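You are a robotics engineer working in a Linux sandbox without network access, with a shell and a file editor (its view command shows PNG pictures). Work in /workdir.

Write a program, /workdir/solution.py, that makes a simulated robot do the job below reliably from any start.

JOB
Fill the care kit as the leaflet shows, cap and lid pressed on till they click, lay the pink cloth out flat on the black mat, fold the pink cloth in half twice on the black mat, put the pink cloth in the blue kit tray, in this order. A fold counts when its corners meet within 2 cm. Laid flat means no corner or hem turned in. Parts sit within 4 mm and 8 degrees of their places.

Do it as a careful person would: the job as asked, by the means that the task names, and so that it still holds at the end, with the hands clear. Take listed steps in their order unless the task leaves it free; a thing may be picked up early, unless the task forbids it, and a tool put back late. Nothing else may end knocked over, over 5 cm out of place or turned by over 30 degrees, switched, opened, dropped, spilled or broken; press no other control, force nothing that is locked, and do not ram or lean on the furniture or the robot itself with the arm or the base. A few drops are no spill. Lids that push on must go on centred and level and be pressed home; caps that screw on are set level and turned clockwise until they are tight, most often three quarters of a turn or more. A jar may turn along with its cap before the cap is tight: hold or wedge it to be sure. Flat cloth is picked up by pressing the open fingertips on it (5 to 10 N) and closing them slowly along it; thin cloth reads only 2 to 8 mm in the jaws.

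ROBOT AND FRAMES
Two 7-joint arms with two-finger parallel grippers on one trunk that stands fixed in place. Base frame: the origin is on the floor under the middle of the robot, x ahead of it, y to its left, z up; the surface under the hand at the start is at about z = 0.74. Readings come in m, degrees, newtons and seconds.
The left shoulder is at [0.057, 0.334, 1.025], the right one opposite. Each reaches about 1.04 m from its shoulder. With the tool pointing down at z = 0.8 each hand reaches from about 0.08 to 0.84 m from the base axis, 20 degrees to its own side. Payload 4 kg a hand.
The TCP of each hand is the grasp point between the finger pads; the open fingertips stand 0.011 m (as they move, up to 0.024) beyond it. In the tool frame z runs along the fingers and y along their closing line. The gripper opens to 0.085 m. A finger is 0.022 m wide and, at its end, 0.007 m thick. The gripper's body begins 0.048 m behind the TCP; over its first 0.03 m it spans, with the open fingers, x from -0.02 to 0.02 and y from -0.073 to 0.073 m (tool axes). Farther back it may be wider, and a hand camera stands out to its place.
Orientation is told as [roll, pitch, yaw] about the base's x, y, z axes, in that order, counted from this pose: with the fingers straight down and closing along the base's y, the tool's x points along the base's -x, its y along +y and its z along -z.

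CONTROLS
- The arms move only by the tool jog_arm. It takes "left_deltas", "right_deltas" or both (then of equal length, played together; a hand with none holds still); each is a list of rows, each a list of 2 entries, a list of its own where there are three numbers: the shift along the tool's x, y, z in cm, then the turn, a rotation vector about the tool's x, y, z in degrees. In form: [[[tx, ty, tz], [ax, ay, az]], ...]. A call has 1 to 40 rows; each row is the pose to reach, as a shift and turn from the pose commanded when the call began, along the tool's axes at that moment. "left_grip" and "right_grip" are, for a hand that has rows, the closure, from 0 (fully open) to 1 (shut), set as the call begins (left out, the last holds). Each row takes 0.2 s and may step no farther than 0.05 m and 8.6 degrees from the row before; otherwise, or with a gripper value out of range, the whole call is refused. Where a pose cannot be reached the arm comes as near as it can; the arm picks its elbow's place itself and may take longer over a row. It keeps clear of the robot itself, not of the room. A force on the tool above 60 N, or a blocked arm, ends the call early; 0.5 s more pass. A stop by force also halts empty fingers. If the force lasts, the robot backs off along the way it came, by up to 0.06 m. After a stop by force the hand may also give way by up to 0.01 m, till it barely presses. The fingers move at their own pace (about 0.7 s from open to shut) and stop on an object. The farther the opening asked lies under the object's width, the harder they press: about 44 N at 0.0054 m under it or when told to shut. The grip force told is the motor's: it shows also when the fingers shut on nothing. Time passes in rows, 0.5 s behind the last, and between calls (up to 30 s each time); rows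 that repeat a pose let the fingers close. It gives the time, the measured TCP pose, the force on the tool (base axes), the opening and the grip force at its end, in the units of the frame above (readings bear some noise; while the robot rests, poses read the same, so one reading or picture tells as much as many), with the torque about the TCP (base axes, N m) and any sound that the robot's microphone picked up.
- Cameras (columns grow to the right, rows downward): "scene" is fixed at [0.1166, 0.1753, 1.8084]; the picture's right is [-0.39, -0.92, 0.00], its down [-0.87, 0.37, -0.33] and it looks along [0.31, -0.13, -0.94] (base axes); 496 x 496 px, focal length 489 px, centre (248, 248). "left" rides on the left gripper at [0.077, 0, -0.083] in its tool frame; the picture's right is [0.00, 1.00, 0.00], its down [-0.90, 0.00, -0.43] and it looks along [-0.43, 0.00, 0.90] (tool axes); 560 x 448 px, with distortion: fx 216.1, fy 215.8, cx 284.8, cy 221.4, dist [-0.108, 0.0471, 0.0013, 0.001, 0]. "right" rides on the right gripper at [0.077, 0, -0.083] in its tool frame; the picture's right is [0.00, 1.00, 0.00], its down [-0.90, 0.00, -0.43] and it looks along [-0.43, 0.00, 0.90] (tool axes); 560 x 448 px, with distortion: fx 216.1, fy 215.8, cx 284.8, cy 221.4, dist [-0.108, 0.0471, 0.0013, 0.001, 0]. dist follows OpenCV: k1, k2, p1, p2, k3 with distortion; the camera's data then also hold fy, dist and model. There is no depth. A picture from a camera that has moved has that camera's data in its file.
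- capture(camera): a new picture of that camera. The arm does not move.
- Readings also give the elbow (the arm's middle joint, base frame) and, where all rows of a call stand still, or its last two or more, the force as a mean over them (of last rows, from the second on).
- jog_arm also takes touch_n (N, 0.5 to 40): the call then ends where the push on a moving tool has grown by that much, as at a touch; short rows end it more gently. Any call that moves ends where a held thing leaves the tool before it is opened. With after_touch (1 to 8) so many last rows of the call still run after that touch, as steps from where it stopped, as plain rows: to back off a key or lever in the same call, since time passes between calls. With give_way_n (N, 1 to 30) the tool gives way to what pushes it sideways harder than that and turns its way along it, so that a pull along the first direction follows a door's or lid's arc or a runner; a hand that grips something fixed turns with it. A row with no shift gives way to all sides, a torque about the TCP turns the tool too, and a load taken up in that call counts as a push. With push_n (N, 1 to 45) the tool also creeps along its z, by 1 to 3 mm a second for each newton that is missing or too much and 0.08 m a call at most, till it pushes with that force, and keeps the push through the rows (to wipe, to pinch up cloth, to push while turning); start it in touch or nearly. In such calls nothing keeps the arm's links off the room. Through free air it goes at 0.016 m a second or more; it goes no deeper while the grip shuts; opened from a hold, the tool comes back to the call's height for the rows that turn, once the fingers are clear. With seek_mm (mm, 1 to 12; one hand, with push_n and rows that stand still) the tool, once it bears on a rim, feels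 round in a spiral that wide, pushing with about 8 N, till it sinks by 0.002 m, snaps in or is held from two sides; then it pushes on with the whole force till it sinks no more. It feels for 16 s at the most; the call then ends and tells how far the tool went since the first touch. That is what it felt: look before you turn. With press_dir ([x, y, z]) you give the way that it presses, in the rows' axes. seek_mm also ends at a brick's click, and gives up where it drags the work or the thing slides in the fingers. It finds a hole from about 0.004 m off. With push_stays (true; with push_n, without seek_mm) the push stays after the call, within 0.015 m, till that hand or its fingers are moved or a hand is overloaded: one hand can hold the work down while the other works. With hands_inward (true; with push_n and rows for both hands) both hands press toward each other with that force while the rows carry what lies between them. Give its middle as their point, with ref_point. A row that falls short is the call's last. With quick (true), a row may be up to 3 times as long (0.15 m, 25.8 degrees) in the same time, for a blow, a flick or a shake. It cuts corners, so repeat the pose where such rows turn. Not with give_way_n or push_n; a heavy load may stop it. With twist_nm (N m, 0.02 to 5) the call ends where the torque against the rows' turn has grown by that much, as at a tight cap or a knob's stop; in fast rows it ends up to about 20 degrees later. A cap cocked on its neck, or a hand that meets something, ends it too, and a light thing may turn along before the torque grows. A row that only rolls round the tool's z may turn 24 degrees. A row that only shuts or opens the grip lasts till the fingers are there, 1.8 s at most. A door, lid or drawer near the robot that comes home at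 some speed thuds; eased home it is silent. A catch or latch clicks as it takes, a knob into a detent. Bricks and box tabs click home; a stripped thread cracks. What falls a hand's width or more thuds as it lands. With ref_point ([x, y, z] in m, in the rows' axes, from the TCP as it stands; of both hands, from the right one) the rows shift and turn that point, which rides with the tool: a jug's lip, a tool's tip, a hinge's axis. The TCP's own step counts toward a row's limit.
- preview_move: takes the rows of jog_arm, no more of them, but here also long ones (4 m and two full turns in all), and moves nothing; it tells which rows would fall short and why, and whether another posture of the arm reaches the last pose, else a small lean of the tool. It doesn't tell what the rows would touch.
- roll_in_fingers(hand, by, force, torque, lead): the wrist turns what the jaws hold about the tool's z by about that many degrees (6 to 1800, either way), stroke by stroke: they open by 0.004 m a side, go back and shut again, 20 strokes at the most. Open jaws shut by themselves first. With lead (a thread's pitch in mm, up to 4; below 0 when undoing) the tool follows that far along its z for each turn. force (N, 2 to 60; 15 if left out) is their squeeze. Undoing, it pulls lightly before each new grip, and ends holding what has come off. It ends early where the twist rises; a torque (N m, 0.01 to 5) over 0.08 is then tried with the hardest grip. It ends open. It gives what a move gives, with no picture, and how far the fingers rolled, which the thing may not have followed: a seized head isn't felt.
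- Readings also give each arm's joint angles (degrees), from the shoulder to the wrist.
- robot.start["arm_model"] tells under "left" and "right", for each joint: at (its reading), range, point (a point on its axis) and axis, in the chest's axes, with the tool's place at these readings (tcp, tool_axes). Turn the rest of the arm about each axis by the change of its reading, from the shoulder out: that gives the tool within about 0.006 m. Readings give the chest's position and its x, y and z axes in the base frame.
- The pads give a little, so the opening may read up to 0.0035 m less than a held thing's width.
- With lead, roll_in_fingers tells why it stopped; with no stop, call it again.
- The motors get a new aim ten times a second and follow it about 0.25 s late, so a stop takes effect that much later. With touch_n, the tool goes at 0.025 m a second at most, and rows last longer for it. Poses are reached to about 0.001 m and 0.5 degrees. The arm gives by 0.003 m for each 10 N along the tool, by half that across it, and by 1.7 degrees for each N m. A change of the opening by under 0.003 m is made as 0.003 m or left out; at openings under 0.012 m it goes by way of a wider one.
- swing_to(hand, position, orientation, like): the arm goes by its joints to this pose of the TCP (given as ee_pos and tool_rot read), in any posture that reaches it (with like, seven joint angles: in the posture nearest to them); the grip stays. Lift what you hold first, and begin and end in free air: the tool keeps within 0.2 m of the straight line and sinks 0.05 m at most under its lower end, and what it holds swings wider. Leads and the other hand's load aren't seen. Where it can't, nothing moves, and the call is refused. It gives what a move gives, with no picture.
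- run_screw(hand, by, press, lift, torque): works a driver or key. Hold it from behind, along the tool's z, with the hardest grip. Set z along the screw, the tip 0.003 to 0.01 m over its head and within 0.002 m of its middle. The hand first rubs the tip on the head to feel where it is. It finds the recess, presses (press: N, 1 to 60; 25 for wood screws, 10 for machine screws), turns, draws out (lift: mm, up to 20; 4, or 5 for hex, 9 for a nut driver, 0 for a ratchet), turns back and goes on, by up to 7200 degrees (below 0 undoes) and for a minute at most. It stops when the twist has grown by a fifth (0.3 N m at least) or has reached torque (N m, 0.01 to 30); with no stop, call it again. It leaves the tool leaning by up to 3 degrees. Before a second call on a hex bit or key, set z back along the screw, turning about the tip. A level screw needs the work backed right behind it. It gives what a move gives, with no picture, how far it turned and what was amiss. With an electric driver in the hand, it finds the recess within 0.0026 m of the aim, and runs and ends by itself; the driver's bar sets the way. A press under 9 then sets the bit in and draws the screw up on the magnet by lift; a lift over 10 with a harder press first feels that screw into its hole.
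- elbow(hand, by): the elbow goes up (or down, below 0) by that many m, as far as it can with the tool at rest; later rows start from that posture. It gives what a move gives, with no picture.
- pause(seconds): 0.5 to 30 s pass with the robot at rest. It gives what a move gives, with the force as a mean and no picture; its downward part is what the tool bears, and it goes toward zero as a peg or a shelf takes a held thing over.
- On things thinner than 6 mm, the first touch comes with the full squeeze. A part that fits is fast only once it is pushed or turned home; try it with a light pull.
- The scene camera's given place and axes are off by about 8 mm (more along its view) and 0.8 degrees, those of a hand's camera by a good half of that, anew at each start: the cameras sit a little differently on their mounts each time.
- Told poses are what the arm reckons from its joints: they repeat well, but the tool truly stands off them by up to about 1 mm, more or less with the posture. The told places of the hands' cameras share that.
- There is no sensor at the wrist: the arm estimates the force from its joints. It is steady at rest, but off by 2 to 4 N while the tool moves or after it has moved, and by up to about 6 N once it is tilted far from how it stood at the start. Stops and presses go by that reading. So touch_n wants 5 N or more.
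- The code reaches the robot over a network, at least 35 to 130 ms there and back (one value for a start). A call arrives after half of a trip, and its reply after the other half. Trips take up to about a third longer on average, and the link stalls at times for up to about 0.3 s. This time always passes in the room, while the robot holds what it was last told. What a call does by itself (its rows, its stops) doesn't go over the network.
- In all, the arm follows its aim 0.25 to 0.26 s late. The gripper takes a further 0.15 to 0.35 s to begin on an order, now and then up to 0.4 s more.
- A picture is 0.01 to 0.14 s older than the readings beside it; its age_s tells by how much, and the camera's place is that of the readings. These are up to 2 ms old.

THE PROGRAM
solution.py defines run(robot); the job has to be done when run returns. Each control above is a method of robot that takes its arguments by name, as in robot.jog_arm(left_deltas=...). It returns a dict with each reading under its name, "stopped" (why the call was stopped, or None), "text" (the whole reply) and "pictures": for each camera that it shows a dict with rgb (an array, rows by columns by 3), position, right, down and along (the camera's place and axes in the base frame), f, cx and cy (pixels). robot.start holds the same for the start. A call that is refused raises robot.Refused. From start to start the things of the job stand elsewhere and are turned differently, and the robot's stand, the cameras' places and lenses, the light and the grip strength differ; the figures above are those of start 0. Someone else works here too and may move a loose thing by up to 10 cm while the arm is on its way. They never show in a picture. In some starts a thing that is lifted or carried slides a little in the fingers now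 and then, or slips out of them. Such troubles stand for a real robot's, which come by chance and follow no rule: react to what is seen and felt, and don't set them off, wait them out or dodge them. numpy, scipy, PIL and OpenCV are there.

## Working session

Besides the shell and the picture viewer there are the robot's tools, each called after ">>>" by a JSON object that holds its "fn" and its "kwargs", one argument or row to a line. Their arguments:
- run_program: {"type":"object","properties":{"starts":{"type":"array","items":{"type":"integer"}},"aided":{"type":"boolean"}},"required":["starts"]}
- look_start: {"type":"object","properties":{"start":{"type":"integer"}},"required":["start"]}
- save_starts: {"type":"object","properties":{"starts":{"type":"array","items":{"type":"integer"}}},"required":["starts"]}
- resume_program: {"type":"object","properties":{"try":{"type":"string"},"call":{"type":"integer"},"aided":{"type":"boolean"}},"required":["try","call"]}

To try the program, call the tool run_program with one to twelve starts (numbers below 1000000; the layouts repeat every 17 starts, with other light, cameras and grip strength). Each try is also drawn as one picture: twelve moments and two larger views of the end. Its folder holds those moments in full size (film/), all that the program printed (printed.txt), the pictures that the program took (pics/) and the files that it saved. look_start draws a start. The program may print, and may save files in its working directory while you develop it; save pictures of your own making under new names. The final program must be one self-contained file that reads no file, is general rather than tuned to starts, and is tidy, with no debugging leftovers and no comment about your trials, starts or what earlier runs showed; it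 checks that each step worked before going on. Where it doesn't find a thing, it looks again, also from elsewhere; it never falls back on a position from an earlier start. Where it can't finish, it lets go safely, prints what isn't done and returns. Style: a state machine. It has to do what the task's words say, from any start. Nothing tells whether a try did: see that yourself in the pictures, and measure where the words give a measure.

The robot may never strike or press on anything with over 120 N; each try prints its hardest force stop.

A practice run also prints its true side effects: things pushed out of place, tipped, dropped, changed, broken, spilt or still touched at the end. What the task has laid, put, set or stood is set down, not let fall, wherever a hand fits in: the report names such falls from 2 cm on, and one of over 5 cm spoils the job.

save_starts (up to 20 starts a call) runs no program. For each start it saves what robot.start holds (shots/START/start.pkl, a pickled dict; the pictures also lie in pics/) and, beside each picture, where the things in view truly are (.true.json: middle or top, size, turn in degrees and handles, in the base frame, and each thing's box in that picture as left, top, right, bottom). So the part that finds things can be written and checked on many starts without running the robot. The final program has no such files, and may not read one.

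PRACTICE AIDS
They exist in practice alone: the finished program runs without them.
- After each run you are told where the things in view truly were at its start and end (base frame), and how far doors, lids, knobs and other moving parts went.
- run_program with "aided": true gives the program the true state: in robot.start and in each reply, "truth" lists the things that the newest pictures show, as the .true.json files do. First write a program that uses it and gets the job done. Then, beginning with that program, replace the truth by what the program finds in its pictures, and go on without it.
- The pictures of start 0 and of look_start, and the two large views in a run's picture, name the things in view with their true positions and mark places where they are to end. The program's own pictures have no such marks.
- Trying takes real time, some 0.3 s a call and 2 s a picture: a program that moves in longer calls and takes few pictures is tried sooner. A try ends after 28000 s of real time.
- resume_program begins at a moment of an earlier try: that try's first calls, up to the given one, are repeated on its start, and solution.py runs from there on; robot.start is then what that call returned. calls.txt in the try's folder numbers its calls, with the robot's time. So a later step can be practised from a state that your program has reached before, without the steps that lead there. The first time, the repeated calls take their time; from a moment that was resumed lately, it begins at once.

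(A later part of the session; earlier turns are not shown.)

```bash
cd /workdir && dev/st.sh 091 520 | sed 's/.*STORY//' | sed 's/\(k \|sur \)//g'; dev/st.sh 092 420 | sed 's/.*STORY//'; grep -n "def trail" -A16 dev/src_ctx1[0-3]a/6*.py | grep -i "roll\|tilt\|lean" | head; cat src/10_hands.py
```

```text
13:44:12
 22 D 49 D 57 D 64 S 66 S 78 S 83 S 86 S 89 S 92 S S S 97 P2.0/2.0 J2.0/2.0 50 T-B[21,13][-8,13] h1 h-0 P5.5/1.5 J37.6/37.6 42 T-B[27,19][1,16] REJECTED
 rec 31 D 46 D 66 S 72 S 91 S 97 S 96 S 98 S 98 S 97 I 98 P2.0/2.0 J2.0/2.0 49 T-B[-1,6][4,17] h-0 h-2 h0 P0.0/3.2 J38.3/38.0 45 T-B[1,6][12,14] REJECTED
 28 D 51 D 59 S 77 S 80 S 95 S 98 S 95 S 95 I 98 C 99 P2.3/2.1 J2.3/2.1 49 T-B[1,-1][1,1] h-1 h-5 h0 P6.3/2.3 J38.0/38.0 43 T-B[4,5][6,5] REJECTED
 27 D 42 D 70 S 79 S 94 S 96 S 97 I 99 P1.9/2.3 J1.9/2.3 50 T-B[-2,0][4,6] h-2 h-3 h0 P2.3/4.2 R3.4 J1.9/3.0 24 all21 [3,2][3,-19][2,1] F1.5 J1.5 26 all24 [2,1][0,-20][-7,-21]
 34 D 34 D 53 D 70 S 78 S 93 S 95 S 95 S 95 I S 96 S 97 I 98 C 96 C 96 I 98 P2.0/2.0 J2.0/2.0 50 T-B[-1,-2][-4,-4] h-2 h-4 h-0 P7.5/3.6 R4.8 J2.3/3.6 25 all24 [-24,4][-9,-6][-9,5] F4.4 J4.4 25 all14 [-14,-2][-9,-6][-1,-2]
 34 D 44 D 50 D 53 D 64 S 79 S 77 S 77 S 77 C 79 S 81 S 81 S 81 S 81 D 89 S 95 S 95 S 93 S C 96 S 97 S 97 S 94 I 97 C 94 S
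 28 D 46 D 63 S 98 C 100 P2.3/1.9 J2.3/1.9 50 T-B[-1,-1][-1,2] h-2 h-2 h-0 P1.1/2.3 J37.6/38.0 44 T-B[6,-3][3,5] REJECTED
 23 D 51 D 56 D 62 S 55 D 59 S 81 S 91 S 93 S 94 S 98 P2.3/2.3 J2.3/2.3 49 T-B[-2,3][-2,-2] h-2 h-6 h-5 h-0 P8.4/3.2 R3.5 J2.3/4.3 25 all18 [2,1][9,-10][0,6] F3.5 J3.2 25 all11 [3,1][8,-5][0,2]
 31 D 48 D 70 S 85 S 92 S 97 S 97 S 94 I 97 C 95 S 97 C 98 P2.3/2.0 J2.3/2.0 49 T-B[-2,-1][6,6] h-0 h-3 h-0 P2.3/2.9 R2.3 J2.0/2.3 25 all25 [-4,3][-8,-22][-2,1] F3.6 J3.6 25 all10 [-2,-1][-2,-10][-1,-2]
 26 D 40 D 54 D 79 S 93 S 96 C 95 S 98 P2.4/2.4 J2.4/2.4 49 T-B[-2,-1][3,2] h-1 h-6 h-3 h0 P2.0/1.5 J38.4/38.4 41 T-B[0,3][5,2] REJECTED
 33 D 35 D 52 D 65 S 77 S 78 S 79 S 80 S 80 S 81 C 82 S 83 S 82 S 83 S 83 S 83 C 83 S 83 S 83 S 83 S 84 P2.6/2.9 J2.6/2.6 91 S 92 S 92 S 92 C 91 S
 34 D 41 D 49 D 62 S 59 S 66 S S 92 S 87 S C 98 P2.4/2.1 J2.4/2.1 49 T-B[19,7][-4,5] h0 h-0 P1.8/3.5 R2.8 J1.8/2.8 24 all32 [-14,1][-24,-18][-2,5] F1.8 J0.0 22 all29 [-13,1][-23,-18][-4,2] F2.1 J1.0 25 all52 [-5,0][-13,-27][37,-21]
13:44:12
 22 D 48 D 68 S 84 S 87 S 91 S 92 S 94 S 96 S 96 C 98 Q 98 P2.4/2.4 J2.4/2.4 50 T-B[-2,-2][2,1] h-1 h-1 h-0 P6.4/4.0 R5.2 J2.4/5.6 25 all13 [5,3][4,-10][4,2] P2.0 J2.0 25 all17 [4,2][1,-15][0,-10]
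 29 D 77 S 90 S 91 S 96 S 98 P2.4/2.4 J2.4/2.4 50 T-B[-3,-6][2,-11] h-2 h0 P9.2/3.2 R2.0 DROPPED J38.4/37.7 42 T-B[0,-4][9,-15] REJECTED
 32 D 76 S 90 S 90 S 96 S 97 S 96 I 98 C 98 P2.2/1.9 J2.2/1.9 50 T-B[-2,-4][0,-2] h-0 h-0 P7.0/4.1 R3.3 J1.9/3.7 25 all6 [2,1][2,-5][2,-2] P0.0 J0.0 24 all6 [2,1][2,-5][1,-5] P1.5 J0.0 24 all6 [2,0][2,-5][1,-6] P0.0 J0.0 24 all5 [2,0][2,-5][1,-5] P1.1 J0.0 24 all5 [2,0][2,-5][1,-5] P0.7 J0.7 24 all6 [1,0][2,-5][1,-6] P1.1 J0.0 24 all7 [1,0][2,-5][1,-7]
 31 D 69 S 93 S 96 S 95 I 95 C 95 S 97 I 96 C 96 P2.4/2.4 J2.4/2.4 FLIP 91 S S 92 S C 91 S 90 S 90 C P2.0/2.0 J2.0/2.0 FLIP 95 S 98 S 98 I 99 P2.4/2.0 J2.4/2.0 50 T-B[-1,3][7,18] h1 h-1 P2.0/3.1 R4.4 J2.0/4.8 25 all11 [-2,4][2,-6][-5,1] P1.7 J1.7 25 all14 [-4,2][1,-6][-12,-7]
 28 D 50 D 65 S 84 S 86 S 85 S 91 S 93 C 93 S 95 S 94 C 93 D 92 S 87 S 91 S 92 S 93 94 S 94 S 94 C 94 D 93 S 93 S 92 S 93 C 94 S 95 S 94 S 94 C 94 94 S 95 C
 29 D 75 S 88 S 88 S 94 S 96 S 96 P2.0/2.4 J2.0/2.4 49 T-B[-2,-5][2,-9] h-0 h0 P6.5/3.1 R4.1 J1.7/4.8 25 all9 [-7,1][1,-4][-6,-1] P2.0 J2.0 25 all10 [-6,1][-1,-8][-7,-7]
 26 D 71 S 95 S 97 S 97 S 97 I 98 P2.4/2.4 J2.4/2.4 50 T-B[-3,-3][4,1] h-1 h-1 P9.2/3.6 R2.8 J1.6/2.8 25 all29 [3,2][4,-27][1,2] P2.0 J2.0 26 all25 [4,-1][1,-25][-10,-20]
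 33 D 64 S 68 S 65 S 97 S 98 S 97 I 100 P2.3/2.3 J2.3/2.3 50 T-B[-2,2][10,3] h-2 h-4 h-0 P4.7/2.7 R2.3 J1.6/2.7 26 all26 [-13,7][10,-5][-6,11] P1.6 J1.6 25 all34 [-8,-2][4,-11][-8,-10]
 27 D 74 S 90 S 87 S 95 S 95 S 97 Q 99 P2.1/2.3 J2.1/2.3 50 T-B[-3,1][-1,-4] h0 h-0 P8.4/3.2 R2.3 J4.0/2.3 25 all18 [-4,-1][6,-16][-5,-4] P2.1 J2.1 26 all22 [-2,-2][3,-19][-10,-20]
 30 D 62 S 70 S 75 S S 91 S 97 C 98 P2.4/2.4 J2.4/2.4 49 T-B[-1,1][-2,1] h-1 h-3 h-0 P1.9/3.5 R4.9 J1.9/5.1 25 all6 [4,3][2,-3][4,-1] P0.8 J0.8 24 all5 [4,2][2,-3][3,-2] P1.1 J1.1 26 all36 [7,2][2,-1][1,-25]
 34 D 72 S 96 S S 94 I 95 C 95 S 99 C 99 P2.3/2.3 J2.3/2.3 49 T-B[-2,-1][3,-3] MOVED J47.3 49 T-B[-2,-1][3,-3] MOVED J47.3 49 T-B[-2,-1][3,-3] MOVED J47.3 49 T-B[-2,-1][3,-3] MOVED J47.3 49 T-B[-2,-1][3,-3] MOVED J47.3 49 T-B[-2,-1][3,-3]
 28 D 69 S S 95 S S 95 I 98 P2.4/2.4 J2.4/2.4 50 T-B[-3,-8][19,-10] MOVED J47.2 50 T-B[-3,-8][19,-10] MOVED J47.2 50 T-B[-3,-8][19,-10] h0 h-1 P8.8/2.4 R3.6 DROPPED J39.2/38.4 43 T-B[3,2][25,-28] REJECTED
dev/src_ctx13a/60_clothmoves.py-176-        On its way down the ridge travels onward by run, which unrolls corners that meet the mat the wrong way round.


# ---------------------------------------------------------------------------- hands

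SHORT = 'the hand fell short'


class Interrupted(Exception):
    """A move did not get where it should: something was in the way, or left the fingers."""


class GiveUp(Exception):
    """The job cannot be finished."""


def tip_length(opening):
    """How far the fingertips stand beyond the grasp point."""
    return 0.0245 - 0.0135 * (opening / FULL_OPENING) ** 3


def hand_pieces(opening):
    """Points all over each piece of the hand (fingers, body, wrist, camera), in the tool's axes."""
    gap, tip = opening / 2, tip_length(opening)
    boxes = [((-0.011, 0.011), (gap, gap + 0.008), (-0.016, tip)),
             ((-0.012, 0.012), (gap, gap + 0.018), (-0.026, -0.012)),
             ((-0.020, 0.020), (gap * 0.8, gap + 0.032), (-0.048, -0.026)),
             ((-0.020, 0.020), (0, 0.073), (-0.080, -0.048)),
             ((-0.040, 0.040), (0, 0.060), (-0.200, -0.080)),
             ((0.040, 0.100), (0, 0.030), (-0.120, -0.066))]
    halves = [np.array(list(itertools.product(*(np.linspace(low, high, 2 + int((high - low) / 0.014))
                                                for low, high in box)))) for box in boxes]
    return [half * [1, side, 1] for half in halves for side in (1, -1)]


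@dataclass(frozen=True, eq=False)
class Pose:
    """A hand's grasp point. Its camera stands out toward heading and the fingers close across that;
    pitch leans the fingers toward the heading, roll to the left of it."""
    point: np.ndarray
    heading: float = 0.0
    pitch: float = 0.0
    roll: float = 0.0

    @property
    def angles(self):
        return np.array([self.heading, self.pitch, self.roll])

    @property
    def axes(self):
        turn = Rotation.from_euler('xyz', [self.roll, -self.pitch, self.heading], degrees=True)
        return turn.as_matrix() * [1, -1, -1]

    @property
    def tip(self):
        return self.point + self.axes[:, 2] * tip_length(0)

    def shifted(self, shift):
        return replace(self, point=self.point + shift)

    def at_least(self, z):
        return self.shifted(UP * max(0, z - self.point[2]))

    def holding(self, on_tool, point):
        """The same attitude, with the point on_tool (in the tool's axes) at point."""
        return replace(self, point=point - self.axes @ on_tool)

    def blend(self, other, share):
        return Pose(self.point + (other.point - self.point) * share,
                    *(self.angles + (other.angles - self.angles) * share))


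def azimuth(hand, point):
    return bearing(point - SHOULDER[hand])


def within_arm(hand, pose):
    return 0.28 < norm(pose.point - 0.31 * pose.axes[:, 2] - SHOULDER[hand]) < 0.712


def reachable(hand, pose):
    return within_arm(hand, pose) and abs(pose.heading - azimuth(hand, pose.point)) <= 135


LEANS = sorted(itertools.product(range(-60, 61, 3), repeat=2), key=lambda lean: math.hypot(*lean))
FINGERTIPS = np.array([0, 0, tip_length(0)])


def reaching(hand, pose, pivot=FINGERTIPS):
    """The pose, leant about pivot (in the tool's axes) by no more than the arm needs."""
    point = pose.point + pose.axes @ pivot
    poses = (replace(pose, pitch=pose.pitch + p, roll=pose.roll + r).holding(pivot, point) for p, r in LEANS)
    return next((leant for leant in poses if within_arm(hand, leant)), pose)


def tips_at(point, heading, pitch=0.0):
    return Pose(point, heading, pitch).holding(FINGERTIPS, point)


class Hands:
    """Both arms, moved in base coordinates."""

    def __init__(self, robot):
        self.robot = robot
        self.reading = robot.start
        self.mounts = {hand: np.zeros(6) for hand in SHOULDER}
        self.pose = {hand: self.measured(hand) for hand in SHOULDER}  # as last commanded

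    def measured(self, hand):
        point = np.array(self.reading[hand + '_ee_pos'], float)
        roll, pitch, yaw = self.reading[hand + '_tool_rot']
        ahead = azimuth(hand, point)
        return Pose(point, ahead + wrap(yaw + 180 - ahead), pitch, -roll)

    def track(self, hand, aim):
        """Keeps the commanded pose, and lets the readings slowly correct it."""
        now = self.measured(hand)
        close = norm(now.point - aim.point) < 0.002 and norm(now.angles - aim.angles) < 1.2
        self.pose[hand] = aim.blend(now, 0.2) if close else now

    def opening(self, hand):
        return self.reading[hand + '_gripper_width']

    def look(self, hand):
        picture = self.robot.capture(camera=hand)['pictures'][hand]
        return View(picture, self.measured(hand), self.opening(hand), self.mounts[hand])

    def heard_click(self):
        return any(word in self.reading['text'].partition('heard')[2] for word in ('snap', 'click'))

    def play(self, paths, opening=None, **options):
        """Runs a list of poses for each hand, one a row. Returns why it stopped early, or None."""
        for first in range(0, len(next(iter(paths.values()))), 40):
            call = {}
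            for hand, path in paths.items():
                now = self.pose[hand]
                call[hand + '_deltas'] = [[((pose.point - now.point) @ now.axes * 100).tolist(),
                                           Rotation.from_matrix(now.axes.T @ pose.axes).as_rotvec(degrees=True).tolist()]
                                          for pose in path[first:first + 40]]
                if opening is not None:
                    call[hand + '_grip'] = float(np.clip(1 - opening / FULL_OPENING, 0, 1))
            self.reading = self.robot.jog_arm(**call, **options)
            for hand, path in paths.items():
                aim = path[first:first + 40][-1]
                self.track(hand, aim)
                if self.reading['stopped'] or norm(self.pose[hand].point - aim.point) > 0.008 and 'push_n' not in options:
                    return self.reading['stopped'] or SHORT
        return None

    def paths(self, ways, step):
        """Straight lines through each hand's waypoints, cut into rows that keep the hands in step."""
        ways = {hand: [self.pose[hand], *way] for hand, way in ways.items()}
        paths = {hand: [] for hand in ways}
        for k in range(1, len(next(iter(ways.values())))):
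            rows = max(math.ceil(max(norm(way[k].point - way[k - 1].point) / step,
                                     norm(way[k].angles - way[k - 1].angles) / 7.2, 0.01)) for way in ways.values())
            for hand, way in ways.items():
                paths[hand] += [way[k - 1].blend(way[k], (row + 1) / rows) for row in range(rows)]
        return paths

    def move(self, step=0.04, opening=None, **ways):
        """Moves through free air; a hand is given a pose or a list of them."""
        paths = self.paths({hand: [reaching(hand, pose) for pose in (way if isinstance(way, list) else [way])]
                            for hand, way in ways.items()}, step)
        stopped = self.play({hand: path + path[-1:] for hand, path in paths.items()}, opening)
        if stopped == SHORT:  # after a press the arm's aim lies deeper than its readings
            stopped = self.play(self.paths({hand: path[-1:] for hand, path in paths.items()}, step), opening)
        if stopped:
            raise Interrupted(stopped)

    def feel(self, hand, pose, force=6):
        """Moves slowly toward pose; tells whether the hand met something on the way."""
        return bool(self.play(self.paths({hand: [pose]}, 0.004), touch_n=force))

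    def press(self, hand, force, rows, opening=None, **options):
        """Presses straight down through the rows: a list of poses, or a number of rows to stand still for."""
        now = self.pose[hand]
        path = [now] * rows if isinstance(rows, int) else rows
        return self.play({hand: path}, opening, push_n=force, press_dir=(-UP @ now.axes).tolist(), **options)

    def bear_down(self, paths, opening=None):
        """Aims the hands at poses within the table, so that the arms' give sets the force on it."""
        self.play(paths, opening)
        if not self.reading['stopped']:
            self.pose.update({hand: path[-1] for hand, path in paths.items()})

    def set_opening(self, opening, *hands):
        self.play({hand: [self.pose[hand]] for hand in hands}, opening)

    def swing(self, hand, pose):
        """Goes to pose by the joints, elbow up and the wrist in the middle of its range."""
        sign, ahead = (1 if hand == 'right' else -1), azimuth(hand, pose.point)
        self.reading = self.robot.swing_to(
            hand=hand, position=pose.point.tolist(), orientation=[-pose.roll, pose.pitch, wrap(pose.heading + 180)],
            like=[sign * ahead, 0, 0, 105, 0, 55, sign * (pose.heading - ahead)])
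        self.track(hand, pose)
```

```bash
cd /workdir && for d in 10a 12a 13a; do echo "=== $d"; sed -n '/def fold_once/,/---- putting/p' dev/src_ctx$d/61*.py | cut -c1-170; grep -n "^[A-Z_]* = " dev/src_ctx$d/6*.py | cut -c1-170; done; ls runs | cut -d_ -f1 | uniq -c | tail -32 | tr '\n' ';'
```

```text
=== 10a
    def fold_once(self):
        """Both hands lift the cloth by the ends of its middle line, so that the halves hang equally long."""
        near_right, far_right, far_left, near_left = self.shape.corners()
        left, right = (near_left + far_left) / 2, (near_right + far_right) / 2
        across = unit(left - right)
        onward = np.cross(across, UP)
        holds = {'left': self.best_hold('left', left - across * 0.014, onward, RIDGE),
                 'right': self.best_hold('right', right + across * 0.014, onward, RIDGE)}
        if not all(holds.values()):
            return self.centre
        if not self.approach(holds):
            self.let_go(*holds)
        elif self.gather(holds := self.land(holds)):
            self.folds = 1
            self.trail(self.mat.world([0.035, -0.03, 0]), self.mat.way(0))
        else:
            self.spread(holds)
        return self.inspect

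    def fold_twice(self):
        """Lifts the strip by its middle line too. Fingertips only draw the layer that they stand on, so the left hand
        slides the upper layer back a little, and the right one leans and stands on the hem that this lays bare."""
        near_right, far_right, far_left, near_left = self.shape.corners()
        along = unit(near_left + far_left - near_right - far_right)
        back = np.cross(along, UP)
        hem, spine = self.shape.hem(-back, (near_right + near_left) / 2), self.shape.hem(back, (far_right + far_left) / 2)
        holds = {'left': astride(spine - back * (0.028 + PULL), bearing(back), 0), 'right': astride(hem, bearing(back), 25)}
        if not self.approach(holds):
            self.let_go(*holds)
            return self.inspect
        left = self.land({'left': holds['left']})['left']
        for _ in range(2):
            left = replace(left, pose=left.pose.shifted(back * PULL / 2))
            self.bear_down({'left': left}, RIDGE.opening, [0.004])
        shift = hem_shift(self.hands.look('right'), hem + np.linspace(-0.025, 0.025, 11)[:, None] * along, -back)
        holds = {'left': left, **self.land({'right': astride(hem + back * (INSIDE - (shift or 0)), bearing(back), 25)})}
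        if self.gather(holds):
            self.folds = 2
            self.trail(self.mat.world([0.01, -0.125, 0]), self.mat.way(-90))
        else:
            self.spread(holds)
        return self.inspect

    # ---- putting it in the tray
dev/src_ctx10a/60_clothmoves.py:12:RIDGE = Grip(0.042, 0.021, 0.0, 0.0)  # astride a line to fold along
dev/src_ctx10a/60_clothmoves.py:13:HEM = Grip(0.044, 0.003, 0.5, 0.5)
dev/src_ctx10a/60_clothmoves.py:14:FINGERTIPS = np.array([0, 0, tip_length(0)])
dev/src_ctx10a/61_clothjob.py:238:PULL = 0.01
dev/src_ctx10a/61_clothjob.py:239:INSIDE = 0.003
=== 12a
    def fold_once(self):
        """Both hands lift the cloth by the ends of its middle line, so that the halves hang equally long."""
        near_right, far_right, far_left, near_left = self.shape.corners()
        left, right = (near_left + far_left) / 2, (near_right + far_right) / 2
        inward = {'left': unit(right - left), 'right': unit(left - right)}
        onward = np.cross(inward['right'], UP)
        holds = {hand: self.best_hold(hand, end + inward[hand] * 0.014, onward, RIDGE)
                 for hand, end in (('left', left), ('right', right))}
        if not all(holds.values()):
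            return self.centre
        if not self.approach(holds):
            self.let_go(*holds)
            return self.inspect
        self.gather(holds := self.land(holds))
        for hand, other in itertools.permutations(holds):
            if self.holding(other) and not self.holding(hand):  # a ridge that is lifted runs on to the far hem
                self.hands.move(**{one: self.hands.pose[one].shifted(UP * 0.025) for one in holds}, step=0.012)
                self.hands.set_opening(RIDGE.opening, hand)
                self.gather(self.land({hand: replace(holds[hand], pose=holds[hand].pose.shifted(inward[hand] * 0.01))}))
        if self.holding(*holds):
            self.folds = 1
            self.trail(self.mat.world([0.05, -0.03, 0]), self.mat.way(0), 0.025)
        else:
            self.let_go(*holds)
        return self.inspect

    def fold_twice(self):
        """Lifts the strip by its middle line too. Fingertips only draw the layer that they stand on, so the right hand
        slides the upper hem back a little, then leans and stands on the lower one."""
        near_right, far_right, far_left, near_left = self.shape.corners()
        along = unit(near_left + far_left - near_right - far_right)
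        back = np.cross(along, UP)
        hem, spine = self.shape.hem(-back, (near_right + near_left) / 2), self.shape.hem(back, (far_right + far_left) / 2)

        def hem_now():
            shift = hem_shift(self.hands.look('right'), hem + np.linspace(-0.016, 0.016, 11)[:, None] * along, -back)
            return hem - back * (shift or 0)

        def right(pitch, level=TABLE):
            return astride(edge, back, bearing(back) + 180, pitch, level)

        edge = hem - back * VAR['out']
        self.hands.move(left=tips_at(self.mat.world([0.1, 0.2, 0.22]), 0))
        if not self.approach({'right': right(2)}):
            self.let_go('right')
            return self.inspect
        hem = hem_now()
        edge = hem - back * VAR['out']
        level = self.land({'right': right(2)})['right'].level
        self.bear_down({'right': right(2, level)}, RIDGE.opening, [VAR['depth']])
        for _ in range(3):
            if (edge - hem) @ back < 0.002:
                edge = hem + back * 0.0035
                self.bear_down({'right': right(2, level)}, RIDGE.opening, [VAR['depth']] * 3)
                hem = hem_now()
        level -= 0.0012
        self.rock('right', [right(pitch, level) for pitch in np.linspace(2, -25, 5)], RIDGE.opening)
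        left = astride(spine - back * 0.017, -back, bearing(back), -4)
        self.hover('left', left.pose, RIDGE.opening)
        holds = {**self.land({'left': left}), 'right': right(-25, level)}
        if self.gather(holds):
            self.folds = 2
            self.trail(self.mat.world([0.0, -0.125, 0]), self.mat.way(-90), 0.0)
        else:
            self.spread(holds)
        return self.inspect

    # ---- putting it in the tray
dev/src_ctx12a/60_clothmoves.py:12:RIDGE = Grip(0.047, 0.0235, 0.0, 0.0)  # astride a line to fold along
dev/src_ctx12a/60_clothmoves.py:13:HEM = Grip(0.044, 0.003, 0.5, 0.5)
dev/src_ctx12a/60_clothmoves.py:14:FLAP = Grip(0.036, 0.018, 0.0, 0.5)  # astride a fold that stands up
=== 13a
    def fold_once(self):
        """Both hands lift the cloth by the ends of its middle line, so that the halves hang equally long."""
        near_right, far_right, far_left, near_left = self.shape.corners()
        left, right = (near_left + far_left) / 2, (near_right + far_right) / 2
        inward = {'left': unit(right - left), 'right': unit(left - right)}
        onward = np.cross(inward['right'], UP)
        holds = {hand: self.best_hold(hand, end + inward[hand] * 0.014, onward, RIDGE)
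                 for hand, end in (('left', left), ('right', right))}
        if not all(holds.values()):
            return self.centre
        if not self.approach(holds):
            self.let_go(*holds)
            return self.inspect
        self.gather(holds := self.land(holds))
        for hand, other in itertools.permutations(holds):
            if self.holding(other) and not self.holding(hand):  # a ridge that is lifted runs on to the far hem
                self.hands.move(**{one: self.hands.pose[one].shifted(UP * 0.025) for one in holds}, step=0.012)
                self.hands.set_opening(RIDGE.opening, hand)
                self.gather(self.land({hand: replace(holds[hand], pose=holds[hand].pose.shifted(inward[hand] * 0.01))}))
        if self.holding(*holds):
            self.folds = 1
            self.trail(self.mat.world([0.05, -0.03, 0]), self.mat.way(0), 0.215, 0.025)
        else:
            self.let_go(*holds)
        return self.inspect

    def fold_twice(self):
        """Lifts the strip by its middle line too. Fingertips only draw the layer that they stand on, so the right hand
        slides the upper hem back a little, then leans and stands on the lower one."""
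        near_right, far_right, far_left, near_left = self.shape.corners()
        along = unit(near_left + far_left - near_right - far_right)
        back = np.cross(along, UP)
        hem, spine = self.shape.hem(-back, (near_right + near_left) / 2), self.shape.hem(back, (far_right + far_left) / 2)

        def hem_now():
            shift = hem_shift(self.hands.look('right'), hem + np.linspace(-0.016, 0.016, 11)[:, None] * along, -back)
            return hem - back * (shift or 0)

        def right(pitch, level=TABLE):
            return astride(edge, back, bearing(back) + 180, pitch, level)

        edge = hem - back * 0.005
        self.hands.move(left=tips_at(self.mat.world([0.1, 0.2, 0.22]), 0))
        if not self.approach({'right': right(2)}):
            self.let_go('right')
            return self.inspect
        hem = hem_now()
        edge = hem - back * 0.005
        level = self.land({'right': right(2)})['right'].level
        self.bear_down({'right': right(2, level)}, RIDGE.opening, [0.0005])
        for _ in range(6):  # the lower layer may slide along for a while
            if (edge - hem) @ back < 0.0025:
                edge = hem + back * 0.0037
                self.bear_down({'right': right(2, level)}, RIDGE.opening, [0.0005] * 3)
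                hem = hem_now()
        level -= 0.0012
        self.rock('right', [right(pitch, level) for pitch in np.linspace(2, -28, 6)], RIDGE.opening)
        left = astride(spine - back * VAR['inside'], -back, bearing(back), -4)
        self.hover('left', left.pose, RIDGE.opening)
        holds = {**self.land({'left': left}), 'right': right(-28, level)}
        self.gather(holds)
        for _ in range(2):
            if self.holding('left') and self.hands.opening('right') < TWO_LAYERS:
                self.hands.play({'right': [holds['right'].closed_to(0.02, TABLE + z) for z in (0.008, 0.012)]}, RIDGE.opening)
                hem = hem_now()
                edge = hem + back * 0.0035
                self.gather(self.land({'right': right(-28)}))
        if self.holding('left') and self.hands.opening('right') >= TWO_LAYERS:
            self.folds = 2
            self.trail(self.mat.world([0.0, -0.125, 0]), self.mat.way(-90), 0.28, 0.0)
        else:
            self.spread(holds)
        return self.inspect

    # ---- putting it in the tray
dev/src_ctx13a/60_clothmoves.py:12:RIDGE = Grip(0.047, 0.0235, 0.0, 0.0)  # astride a line to fold along
dev/src_ctx13a/60_clothmoves.py:13:HEM = Grip(0.044, 0.003, 0.5, 0.5)
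dev/src_ctx13a/60_clothmoves.py:14:FLAP = Grip(0.036, 0.018, 0.0, 0.5)  # astride a fold that stands up
dev/src_ctx13a/60_clothmoves.py:15:TWO_LAYERS = 0.00255  # a ridge of one layer reads less in the jaws
      1 063;      1 064;      1 065;      1 066;      1 067;      1 068;      1 069;      1 070;      1 071;      8 072;      4 073;      8 074;     10 075;      1 076;      1 077;      1 078;     12 079;     12 080;     12 081;     12 082;     12 083;     12 084;      1 085;      1 086;      1 087;      1 088;      1 089;      1 090;     12 091;     12 092;      1 093;     12 094;
```

```bash
cd /workdir && for r in 080 081 082 083 084; do for d in runs/${r}_*; do [ -f $d/log.txt ] && grep -h STORY $d/log.txt | grep -o 'T-B.*' | sed "s|^|${d:5} |" | sed 's/_start/s/' | cut -c1-210; done; done
```

```text
080s1 T-B[-48,59][-2,-15] LEAN h-0.3 h-8.3 h-7.3 h-8.2 P1.7/2.3 J1.7/2.3 30 all171 [109,30][-38,-36][-56,-13] REJECTED
080s10 T-B[1,2][-3,2] FLAT h-1.4 h-3.0 h0.1 P2.0/2.0 J2.0/2.0 31 all151 [39,65][-99,12][-104,15] REJECTED
080s12 T-B[-1,4][-2,4] FLAT h-0.8 h-5.3 h0.9 P1.7/2.3 J2.1/2.3 24 all12 [-4,1][8,-2][-2,1] hang F1.7 T1.7 23 all48 [4,6][-3,-28][-29,-29]
080s13 T-B[-2,8][-3,3] LEAN h-0.9 h-0.8 P2.1/2.9 J2.1/3.9 25 all15 [5,-1][14,-5][7,3] low F2.3 T2.3 24 all16 [5,-3][16,1][3,-1]
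080s15 T-B[-2,-1][-4,-3] FLAT h-1.1 h-4.4 h-1.4 P2.1/3.5 J2.4/3.5 23 all37 [-4,5][-7,-32][-5,4] low F2.1 T2.1 6 all42 [-2,3][-13,-33][-23,-33]
080s16 T-B[-2,-7][1,-7] FLAT h-1.8 h-4.9 h-3.4 h-0.2 P2.1/2.8 J2.1/2.4 24 all39 [2,3][19,-32][10,1] hang F1.8 T1.8 30 all105 [2,0][-2,-100][-71,-67]
080s2 T-B[0,3][-1,0] FLAT h-1.6 h-2.0 h0.1 P2.1/1.6 J2.1/1.6 25 all18 [-4,-1][-8,-16][-12,-9] hang F2.1 T2.1 30 all140 [-4,-1][-1,-133][-78,-58]
080s4 T-B[-2,3][-1,-3] FLAT h-1.1 h-5.0 h-2.9 h-2.3 P2.0/2.0 J2.0/2.0 30 all121 [13,69][-91,19][-99,23] REJECTED
080s6 T-B[-5,-4][16,-4] FLAT h1.6 h-0.5 P1.9/0.8 46 T-B[-3,-9][22,-5] h0.2 h-0.1 P1.9/1.5 J1.9/1.5 29 all134 [71,34][-9,-16][-58,-3] REJECTED
080s7 T-B[0,6][-5,7] LEAN h-0.3 h-1.6 h0.1 P1.5/4.4 J1.5/4.7 24 all12 [7,4][9,-8][10,3] low F4.0 T2.1 25 all14 [4,4][12,-7][4,-2]
080s8 T-B[-1,0][8,9] LEAN h-0.3 h-5.5 h-4.3 h-3.5 P2.0/0.0 45 T-B[2,9][9,15] h-0.1 h2.4 P2.0/3.2 J2.0/3.6 22 all26 [-1,-5][23,-7][7,13] low F1.6 T1.6 26 all26 [-3,-17][2,-25][-7,-25]
081s18 T-B[-3,1][0,-2] o5.5d0 h-0.1 h-0.1 P1.9/3.2 J1.9/3.2 24 all12 [-3,2][5,-7][9,1] F12.7 T2.7 23 all14 [-3,2][5,-9][2,-7]
081s21 T-B[-1,1][2,2] o3.5d0 h-0.7 h-1.3 P1.6/3.2 J2.0/2.9 24 all16 [-11,2][0,-10][-6,-1] F1.6 T1.6 26 all16 [-9,1][1,-12][-10,-12]
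081s23 T-B[-2,0][3,2] o3.5d1.0 h0.6 h-0.3 P2.0/3.6 J2.0/4.3 24 all19 [8,3][15,-12][13,1] F2.0 T2.0 25 all19 [5,2][15,-12][3,-13]
081s24 T-B[-2,-1][-1,-6] o3.5d0 h0.0 h0.3 P1.9/2.8 J1.9/2.5 25 all50 [-5,2][7,-9][42,-15] F1.9 T1.9 25 all27 [-7,0][5,-14][-9,-25]
081s25 T-B[-2,0][6,7] o5.5d1.0 h-1.2 h-1.3 P2.0/3.2 J2.0/2.7 24 all39 [0,2][22,-30][3,0] F4.5 T1.5 16 all13 [-2,1][8,-7][-1,-4]
081s27 T-B[-1,6][-3,3] o3.5d0 h-1.2 h-1.1 P1.6/1.6 J1.6/1.6 31 all149 [28,26][-105,-34][-93,-25] REJECTED
081s28 T-B[-3,0][-1,-3] o5.5d1.0 h0.0 h-4.3 h0.3 P2.0/4.1 J2.0/4.4 24 all19 [7,6][17,-8][7,5] F2.0 T2.0 25 all20 [5,4][16,-10][-2,-15]
081s29 T-B[-1,0][-2,0] o3.5d1.0 h-0.7 h-1.0 P1.9/2.7 J1.9/2.7 25 all14 [-4,0][-3,-12][7,-2] F4.1 T1.6 25 all14 [-5,-1][-3,-13][-6,-13]
081s33 T-B[-2,-1][0,0] o5.5d0 h-0.3 h-4.5 h-3.7 h-1.8 P3.6/0.0 43 T-B[2,5][2,2] REJECTED h-3.9 h0.9 P4.3/3.6 J4.3/4.3 26 all51 [-34,-38][-13,-33][-24,-19] REJECTED
082s34 T-B[-4,-3][2,1] in2.0 h-0.3 h0.2 P8.4/3.2 J8.4/2.8 26 all22 [-14,2][-2,-17][-15,-2] F3.8 T3.8 26 all14 [-11,-1][-1,-9][-13,-6]
082s35 T-B[-3,1][0,0] in2.0 h-0.2 h-3.0 h0.3 P2.0/3.1 J2.0/3.1 24 all17 [5,6][9,-10][5,6] F1.7 T1.7 25 all18 [3,4][5,-14][-1,-13]
082s36 T-B[-1,1][3,1] in2.0 h-1.2 h-1.0 P1.9/3.3 J1.9/3.3 25 all22 [0,2][-7,-19][-1,-3] F1.9 T1.9 25 all21 [-1,0][-6,-20][-5,-14]
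082s37 T-B[-2,5][1,11] in9.0 h-0.6 h-0.5 P2.4/2.0 h-2.4 P3.3 J2.0/3.5 27 all31 [3,1][-2,-28][-14,-25] REJECTED
082s39 T-B[-2,-3][2,-1] in9.0 h0.5 h-1.5 h-0.3 P1.9/3.5 J2.6/3.5 25 all21 [3,3][13,-15][10,0] F1.6 T1.6 26 all21 [3,1][9,-19][-3,-19]
082s40 T-B[-1,3][0,0] in9.0 h-0.6 h-0.4 P2.7/2.7 J2.0/2.7 24 all22 [-2,3][19,-5][6,4] F2.0 T2.0 25 all23 [-2,1][20,-5][-2,-12]
082s42 T-B[-2,1][8,12] in2.0 h0.8 h-2.8 h0.1 P1.7/4.1 J2.0/4.8 25 all16 [-4,1][0,-14][-6,-4] F2.0 T2.0 18 all18 [-3,0][0,-15][-8,-16]
082s44 T-B[-1,2][1,2] in9.0 h-1.1 h-0.2 P1.9/3.0 J1.9/4.2 24 all16 [10,0][5,-10][16,-2] F1.9 T1.9 25 all18 [13,-2][2,-14][12,-13]
082s45 T-B[-1,2][-2,0] in9.0 h1.2 h0.3 P2.0/2.9 J2.0/3.5 25 all23 [11,3][-1,-14][16,2] F2.0 T2.0 24 all19 [10,2][-2,-13][9,-5]
082s47 T-B[-1,5][-2,3] in2.0 h-0.6 h0.2 P1.5/0.0 h-3.9 P2.5 h0.1 P2.5 45 T-B[-27,-34][-11,26] h-0.7 h-1.0 P1.5/1.5 h1.0 P1.9 h-2.7 P3.1 J1.5/3.1 28 all87 [-3,-18][-24,-47][-46,-74] REJECTED
082s49 T-B[-1,6][-3,4] in9.0 h-1.0 h-4.5 h-0.7 P2.2/3.3 J3.7/3.7 25 all37 [-3,-3][11,-16][33,-9] F1.9 T1.5 4 all32 [-4,-3][8,-19][25,-16]
083s35 T-B[-2,0][0,-6] V2 h-0.2 h0.3 P2.0/3.1 R3.1 J2.0/3.1 25 all13 [-8,1][3,-5][-4,0] F3.9 T2.5 25 all11 [-8,-1][3,-3][-6,-1]
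083s36 T-B[-2,0][2,1] V1 h-0.3 h-2.7 h0.1 P1.9/4.4 R3.3 J1.9/3.7 26 all19 [-11,-2][3,-7][-16,-9] F5.6 T2.2 25 all16 [-10,-2][2,-3][-14,-4]
083s37 T-B[-1,3][7,15] V0 h-0.9 h-1.7 h-0.0 P4.8/3.3 R2.9 J2.0/2.9 26 all36 [-2,1][18,-28][-11,-7] F1.5 T1.5 24 all23 [-3,-1][-1,-17][-14,-18]
083s39 T-B[0,4][-2,4] V1 h0.8 h-0.8 P1.9/2.9 R2.9 J1.9/2.9 26 all29 [-5,-1][-14,-25][-21,-20] F1.9 T1.9 26 all33 [-5,-2][-16,-23][-23,-23]
083s40 T-B[-3,-3][14,-6] V0 h0.3 h-0.3 P1.5/3.2 R4.4 J2.0/4.4 25 all19 [-11,3][8,-1][-9,2] F4.4 T2.7 24 all18 [-8,0][8,0][-10,-2]
083s42 T-B[-2,-4][9,9] V2 h-2.0 h0.4 P2.0/3.1 R2.7 J2.0/2.7 25 all21 [5,4][3,-17][2,-4] F2.0 T2.0 25 all19 [5,1][0,-17][-2,-15]
083s44 T-B[-2,-4][13,-4] V0 h-0.7 h-0.1 P5.3/3.4 R2.3 42 T-B[1,0][8,-2] REJECTED h-3.8 h-1.3 h-0.0 P11.8/3.4 R4.9 J2.7/5.3 27 all43 [-34,-4][9,-1][-13,2] REJECTED
083s47 T-B[-2,4][-4,2] V1 h-0.6 h-3.7 h0.4 P1.9/3.7 R2.8 J1.9/2.8 26 all30 [-9,-4][-9,-24][-23,-19] F1.5 T1.5 26 all42 [-7,-2][-11,-22][-30,-30]
083s49 T-B[-1,4][-2,3] V2 h-1.8 h-6.0 h-4.1 h-0.6 P1.5/3.0 R3.7 J1.9/4.1 26 all13 [-9,1][2,-4][-11,-2] F0.0 T0.0
083s50 T-B[-1,-4][0,0] V0 h-0.5 h-2.3 h-0.3 P2.0/3.6 R3.2 J2.0/3.2 24 all15 [-9,1][-5,-13][-8,-2] F4.8 T2.0 25 all13 [-8,-1][-4,-10][-9,-10]
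083s51 T-B[-3,-2][2,3] V1 h-1.1 h-1.1 P1.5/3.1 R2.5 45 T-B[-12,-10][-9,20] h-5.1 h-1.6 h0.3 P1.5/2.8 R2.5 45 T-B[-16,-16][-5,11] REJECTED h-6.9 h-1.0 P1.9/3.1 R2.8 J1.9/2.8 28 all55 [-5,4][-14,-33][-33,-43] REJ
084s52 T-B[-2,1][-2,-4] V1 h-1 h-3 h0 P7.6/4.3 R3.3 J2.3/4.0 25 all19 [-8,4][8,-4][-10,2] F3.3 J3.3 25 all17 [-6,0][7,-1][-10,-2]
084s53 T-B[-1,-2][0,-2] V0 h0 h-1 P1.7/2.9 R2.0 J1.7/2.0 30 all165 [64,-13][-85,-59][-94,-61] REJECTED
084s57 T-B[-3,1][0,-5] V1 h-1 h-4 h-1 h0 P7.3/3.3 R3.3 J2.0/3.5 25 all19 [-2,6][16,1][2,8] F3.5 J3.5 25 all17 [-2,2][15,1][-2,0]
084s58 T-B[-3,1][-1,-5] V0 h-1 h0 P1.5/3.6 R4.8 J1.5/5.2 26 all17 [-15,2][0,-5][-11,3] F3.6 J3.6 25 all12 [-12,-1][-1,-3][-11,-1]
084s61 T-B[-3,3][1,-1] V0 h-1 h0 P2.0/4.0 R2.6 J2.0/4.0 24 all18 [-7,-5][-10,-15][-9,-1] F2.0 J2.0 25 all19 [-4,0][-10,-12][-15,-11]
084s63 T-B[-4,3][1,-3] V2 h-1 h-2 h0 P2.7/3.2 R3.2 J2.0/4.0 25 all16 [-3,0][12,-6][2,2] F2.4 J2.4 25 all18 [-5,-2][13,0][-5,-2]
084s64 T-B[-1,8][-2,6] V2 h-1 h-4 h0 P2.0/3.2 R2.7 J2.0/2.5 25 all20 [0,0][0,-20][-2,-7] F2.0 J2.0 26 all22 [0,0][-2,-20][-9,-20]
084s66 T-B[-1,-3][-3,-4] V2 h-1 h-1 h-0 P3.2/3.2 R2.7 J2.0/3.5 25 all15 [6,10][14,-3][10,9] F1.5 J1.5 25 all16 [4,7][14,-4][0,-8]
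084s67 T-B[-1,-6][1,-4] V1 h-1 h-2 h-0 P1.5/3.2 R4.1 J1.5/4.8 25 all13 [-9,6][-5,-5][-6,1] F1.5 J1.5 25 all13 [-6,3][-4,-8][-1,-7]
```

```bash
cd /workdir && grep -l "V%\|f'V\|'V'" dev/e*.py; for f in $(grep -l "f'V" dev/e*.py); do echo "== $f"; cat $f | cut -c1-220 | head -60; done
```

```text
(no output)
```

```bash
cd /workdir && ls -lt dev/e3[0-9].py | head -12; for f in dev/e3[3-6].py; do echo "== $f"; cut -c1-230 $f | head -40; done; for f in runs/083_start35 runs/084_start52; do ls $f | grep -v "png\|pkl"; done; grep -n "VAR" dev/src_ctx14a/6*.py dev/src_ctx15a/6*.py | cut -c1-220
```

```text
-rw-r--r-- 1 agent agent 3067 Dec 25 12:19 dev/e39.py
-rw-r--r-- 1 agent agent  332 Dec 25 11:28 dev/e38.py
-rw-r--r-- 1 agent agent  258 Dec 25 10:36 dev/e37.py
-rw-r--r-- 1 agent agent 1994 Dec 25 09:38 dev/e36.py
-rw-r--r-- 1 agent agent 1184 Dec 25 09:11 dev/e35.py
-rw-r--r-- 1 agent agent 2280 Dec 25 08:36 dev/e34.py
-rw-r--r-- 1 agent agent 2027 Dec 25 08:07 dev/e33.py
-rw-r--r-- 1 agent agent 2136 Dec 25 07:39 dev/e32.py
-rw-r--r-- 1 agent agent 1623 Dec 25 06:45 dev/e30.py
-rw-r--r-- 1 agent agent 2303 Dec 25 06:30 dev/e31.py
== dev/e33.py
CAP = 270
VAR = {}
WAYS = dict(low=[(.21, .085), (.06, .085), (.025, .04), (0, .011)], hang=[(.24, .16), (.165, .165), (.15, .125), (.095, .07), (.025, .025), (0, .011)])
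def shot(job, tag, hand='left'):
    v = job.hands.look(hand); cv2.imwrite(f'x_{SPY.n:03d}_{tag}.png', v.rgb[..., ::-1].astype(np.uint8)); return v
def variant(name='counter'):
    f = '/workdir/dev/' + name; n = int(open(f).read()); open(f, 'w').write(str(n + 1)); return n
_inspect0 = ClothJob.inspect
def _inspect(self):
    global CAP
    folds = self.folds
    if folds: CAP = 480
    state = _inspect0(self)
    if folds == 1 and not VAR:
        n = variant(); VAR.update(inside=(.002, .009)[n % 2]); SPY.story.append(f"in{VAR['inside']*1000}")
    if folds and not self.folds: _note('REJECTED'); return self.fold_twice if folds == 1 else None
    return state
ClothJob.inspect = _inspect
_hs = hem_shift
def hem_shift(view, points, outward):
    cv2.imwrite(f'x_{SPY.n:03d}_pulled.png', view.rgb[..., ::-1].astype(np.uint8)); o = _hs(view, points, outward); SPY.story.append('h-' if o is None else f'h{o * 1000:.1f}'); return o
_bd = Hands.bear_down
def _bear(self, paths, opening=None):
    _bd(self, paths, opening)
    if SPY.state == 'fold_twice' and 'right' in paths and len(paths['right']) == 7: shot(SPY.job, f'w{opening * 1000:.0f}', 'right')
Hands.bear_down = _bear
_carry = ClothMoves.carry
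def _carried(self, stations, step):
    _carry(self, stations, step)
    if SPY.state == 'fold_twice' and len(stations) == 1: shot(self, 'lifted', 'right')
    if SPY.state == 'fold_twice' and len(stations) == 2: shot(self, 'hangl', 'left'); shot(self, 'hangr', 'right')
ClothMoves.carry = _carried
_play = Hands.play
def _played(self, paths, opening=None, **k):
    if SPY.state == 'stow' and opening == 0.03: SPY.story.append(f'T{self.opening("right") * 1000:.1f}')
    o = _play(self, paths, opening, **k)
    if SPY.state == 'stow' and opening == 0.0: SPY.story.append(f'F{self.opening("right") * 1000:.1f}')
    return o
Hands.play = _played
== dev/e34.py
CAP = 260
VAR = {}
VARS = [dict(w=.022, far=.02, near=.008, depth=.002), dict(w=.03, far=.022, near=.006, depth=.002), dict(w=.015, far=.022, near=.006, depth=.001)]
def shot(job, tag, hand='left'):
    v = job.hands.look(hand); cv2.imwrite(f'x_{SPY.n:03d}_{tag}.png', v.rgb[..., ::-1].astype(np.uint8)); return v
def variant(name='counter'):
    f = '/workdir/dev/' + name; n = int(open(f).read()); open(f, 'w').write(str(n + 1)); return n
_inspect0 = ClothJob.inspect
def _inspect(self):
    global CAP
    folds = self.folds
    if folds: CAP = 480
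    state = _inspect0(self)
    if folds == 1 and not VAR:
        n = variant() % len(VARS); VAR.update(VARS[n]); SPY.story.append(f"V{n}")
    if folds and not self.folds: _note('REJECTED'); return self.fold_twice if folds == 1 else None
    return state
ClothJob.inspect = _inspect
_hs = hem_shift
def hem_shift(view, points, outward):
    cv2.imwrite(f'x_{SPY.n:03d}_pulled.png', view.rgb[..., ::-1].astype(np.uint8)); o = _hs(view, points, outward); SPY.story.append('h-' if o is None else f'h{o * 1000:.1f}'); return o
_bd = Hands.bear_down
def _bear(self, paths, opening=None):
    _bd(self, paths, opening)
    if SPY.state == 'fold_twice' and 'right' in paths and len(paths['right']) == 7: shot(SPY.job, 'w47', 'right')
    if SPY.state == 'fold_twice' and 'right' in paths and len(paths['right']) == 13: shot(SPY.job, 'taut', 'right')
Hands.bear_down = _bear
_ti = ClothJob.tighten
def _tighten(self, *a):
    shot(self, 'shut', 'right'); _ti(self, *a); SPY.story.append(f'R{self.hands.opening("right") * 1000:.1f}')
ClothJob.tighten = _tighten
_carry = ClothMoves.carry
def _carried(self, stations, step):
    _carry(self, stations, step)
    if SPY.state == 'fold_twice' and len(stations) == 1: shot(self, 'lifted', 'right')
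    if SPY.state == 'fold_twice' and len(stations) == 2: shot(self, 'hangl', 'left'); shot(self, 'hangr', 'right')
ClothMoves.carry = _carried
_play = Hands.play
def _played(self, paths, opening=None, **k):
    if SPY.state == 'stow' and opening == 0.03: SPY.story.append(f'T{self.opening("right") * 1000:.1f}')
== dev/e35.py
CAP = 235
VAR = {}
VARS = [dict(w=.015, inside=-.003, pitch=-2), dict(w=.0135, inside=-.010, pitch=0), dict(w=.015, inside=.012, pitch=0)]
def shot(job, tag, hand='left'):
    v = job.hands.look(hand); cv2.imwrite(f'x_{SPY.n:03d}_{tag}.png', v.rgb[..., ::-1].astype(np.uint8)); return v
def variant(name='counter'):
    f = '/workdir/dev/' + name; n = int(open(f).read()); open(f, 'w').write(str(n + 1)); return n
_inspect0 = ClothJob.inspect
def _inspect(self):
    global CAP
    folds = self.folds
    if folds: CAP = 480
    state = _inspect0(self)
    if folds == 1 and not VAR:
        n = variant() % len(VARS); VAR.update(VARS[n]); SPY.story.append(f"V{n}")
    if folds and not self.folds: _note('REJECTED'); return None
    return state
ClothJob.inspect = _inspect
_carry = ClothMoves.carry
def _carried(self, stations, step):
    if SPY.state == 'fold_twice' and len(stations) == 1: shot(self, 'shutl', 'left')
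    _carry(self, stations, step)
    if SPY.state == 'fold_twice' and len(stations) == 1: shot(self, 'lifted', 'right'); shot(self, 'liftl', 'left')
    if SPY.state == 'fold_twice' and len(stations) == 2: shot(self, 'hangl', 'left')
ClothMoves.carry = _carried
== dev/e36.py
PLAN = eval(open('/workdir/dev/plan').read())
def trail2(self, end, onward, run, beta=0, side=0.0, taut=0.995, top=0.165):
    def station(middle, height):
        turn = wrap(2 * (bearing(poses['left'].tip - poses['right'].tip) - bearing(onward) - 90)) / -2
        return {hand: fingertips_on(at(middle + spin(turn) @ (pose.tip - start) * taut, TABLE + height),
                                    pose.heading + turn, pose.pitch, 0, 0) for hand, pose in poses.items()}
    poses = dict(self.hands.pose)
    start = (poses['left'].tip + poses['right'].tip) / 2
    way = spin(beta) @ onward
    across = spin(90) @ onward
    end0 = end - across * side
    self.carry([station(start, top), station(end0 - way * run, top)], 0.02)
    rep('hang')
    st = [station(end0 - way * run * left, height) for left, height in ((0.93, 0.128), (0.74, 0.112), (0.45, 0.07), (0.115, 0.02), (0, 0.006))]
    if side: st = st[:-1] + [station(end0 + across * side * 0.7 - way * 0.008, 0.012), station(end, 0.006)]
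    self.carry(st, 0.015)
    self.let_go(*poses)
def rep(tag):
    SPY.job.hands.look('left'); C = SPY.C()
    o = ORDER
    SPY.story.append(tag + f' all{_i(norm(C[:, None] - C).max())} ' + ''.join(str(_i((C[k] - C[o[0]])[[0, 2] if tag == 'hang' else [0, 1]])).replace(' ', '') for k in o[1:]))
def _run(robot):
    global ORDER
    s, v = PLAN[variant()]
    job = setup(robot, f'/workdir/runs/084_start{s}/log.txt')
    job.hands.look('right'); C = SPY.C()
    # B-right, B-left, T-right, T-left: taken from the flat cloth of the log
    flat = [eval(l.split('cloth', 1)[1].rsplit(']', 1)[0] + ']') for l in open(f'/workdir/runs/084_start{s}/log.txt').read().split('STATE fold_once')[0].split('\n') if l.startswith('      cloth')][-1]
    ORDER = np.argsort(-np.array(flat) @ [2, -1, 0])
    SPY.story.append(f's{s} {v}')
    trail2(job, job.mat.world([0.04, -0.125, 0]), job.mat.way(-90), 0.28, **v)
    job.look_at_cloth(TABLE + 0.004); rep('laid')
    builtins.print(' '.join(SPY.story))
calls.txt
film
log.txt
pics
printed.txt
solution.py
calls.txt
film
log.txt
pics
printed.txt
solution.py
dev/src_ctx14a/60_clothmoves.py:170:        for opening, steps in ((VAR['w'], [(0, 4)] * 3), (VAR['w'], stroke), (0.0, [(1, 4)] * 4)):  # mm back and up
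dev/src_ctx14a/61_clothjob.py:190:        right, left = self.stand_on_lower_hem(hem, back), astride('left', fold - back * VAR['inside'], -back, VAR['pitch'])
```

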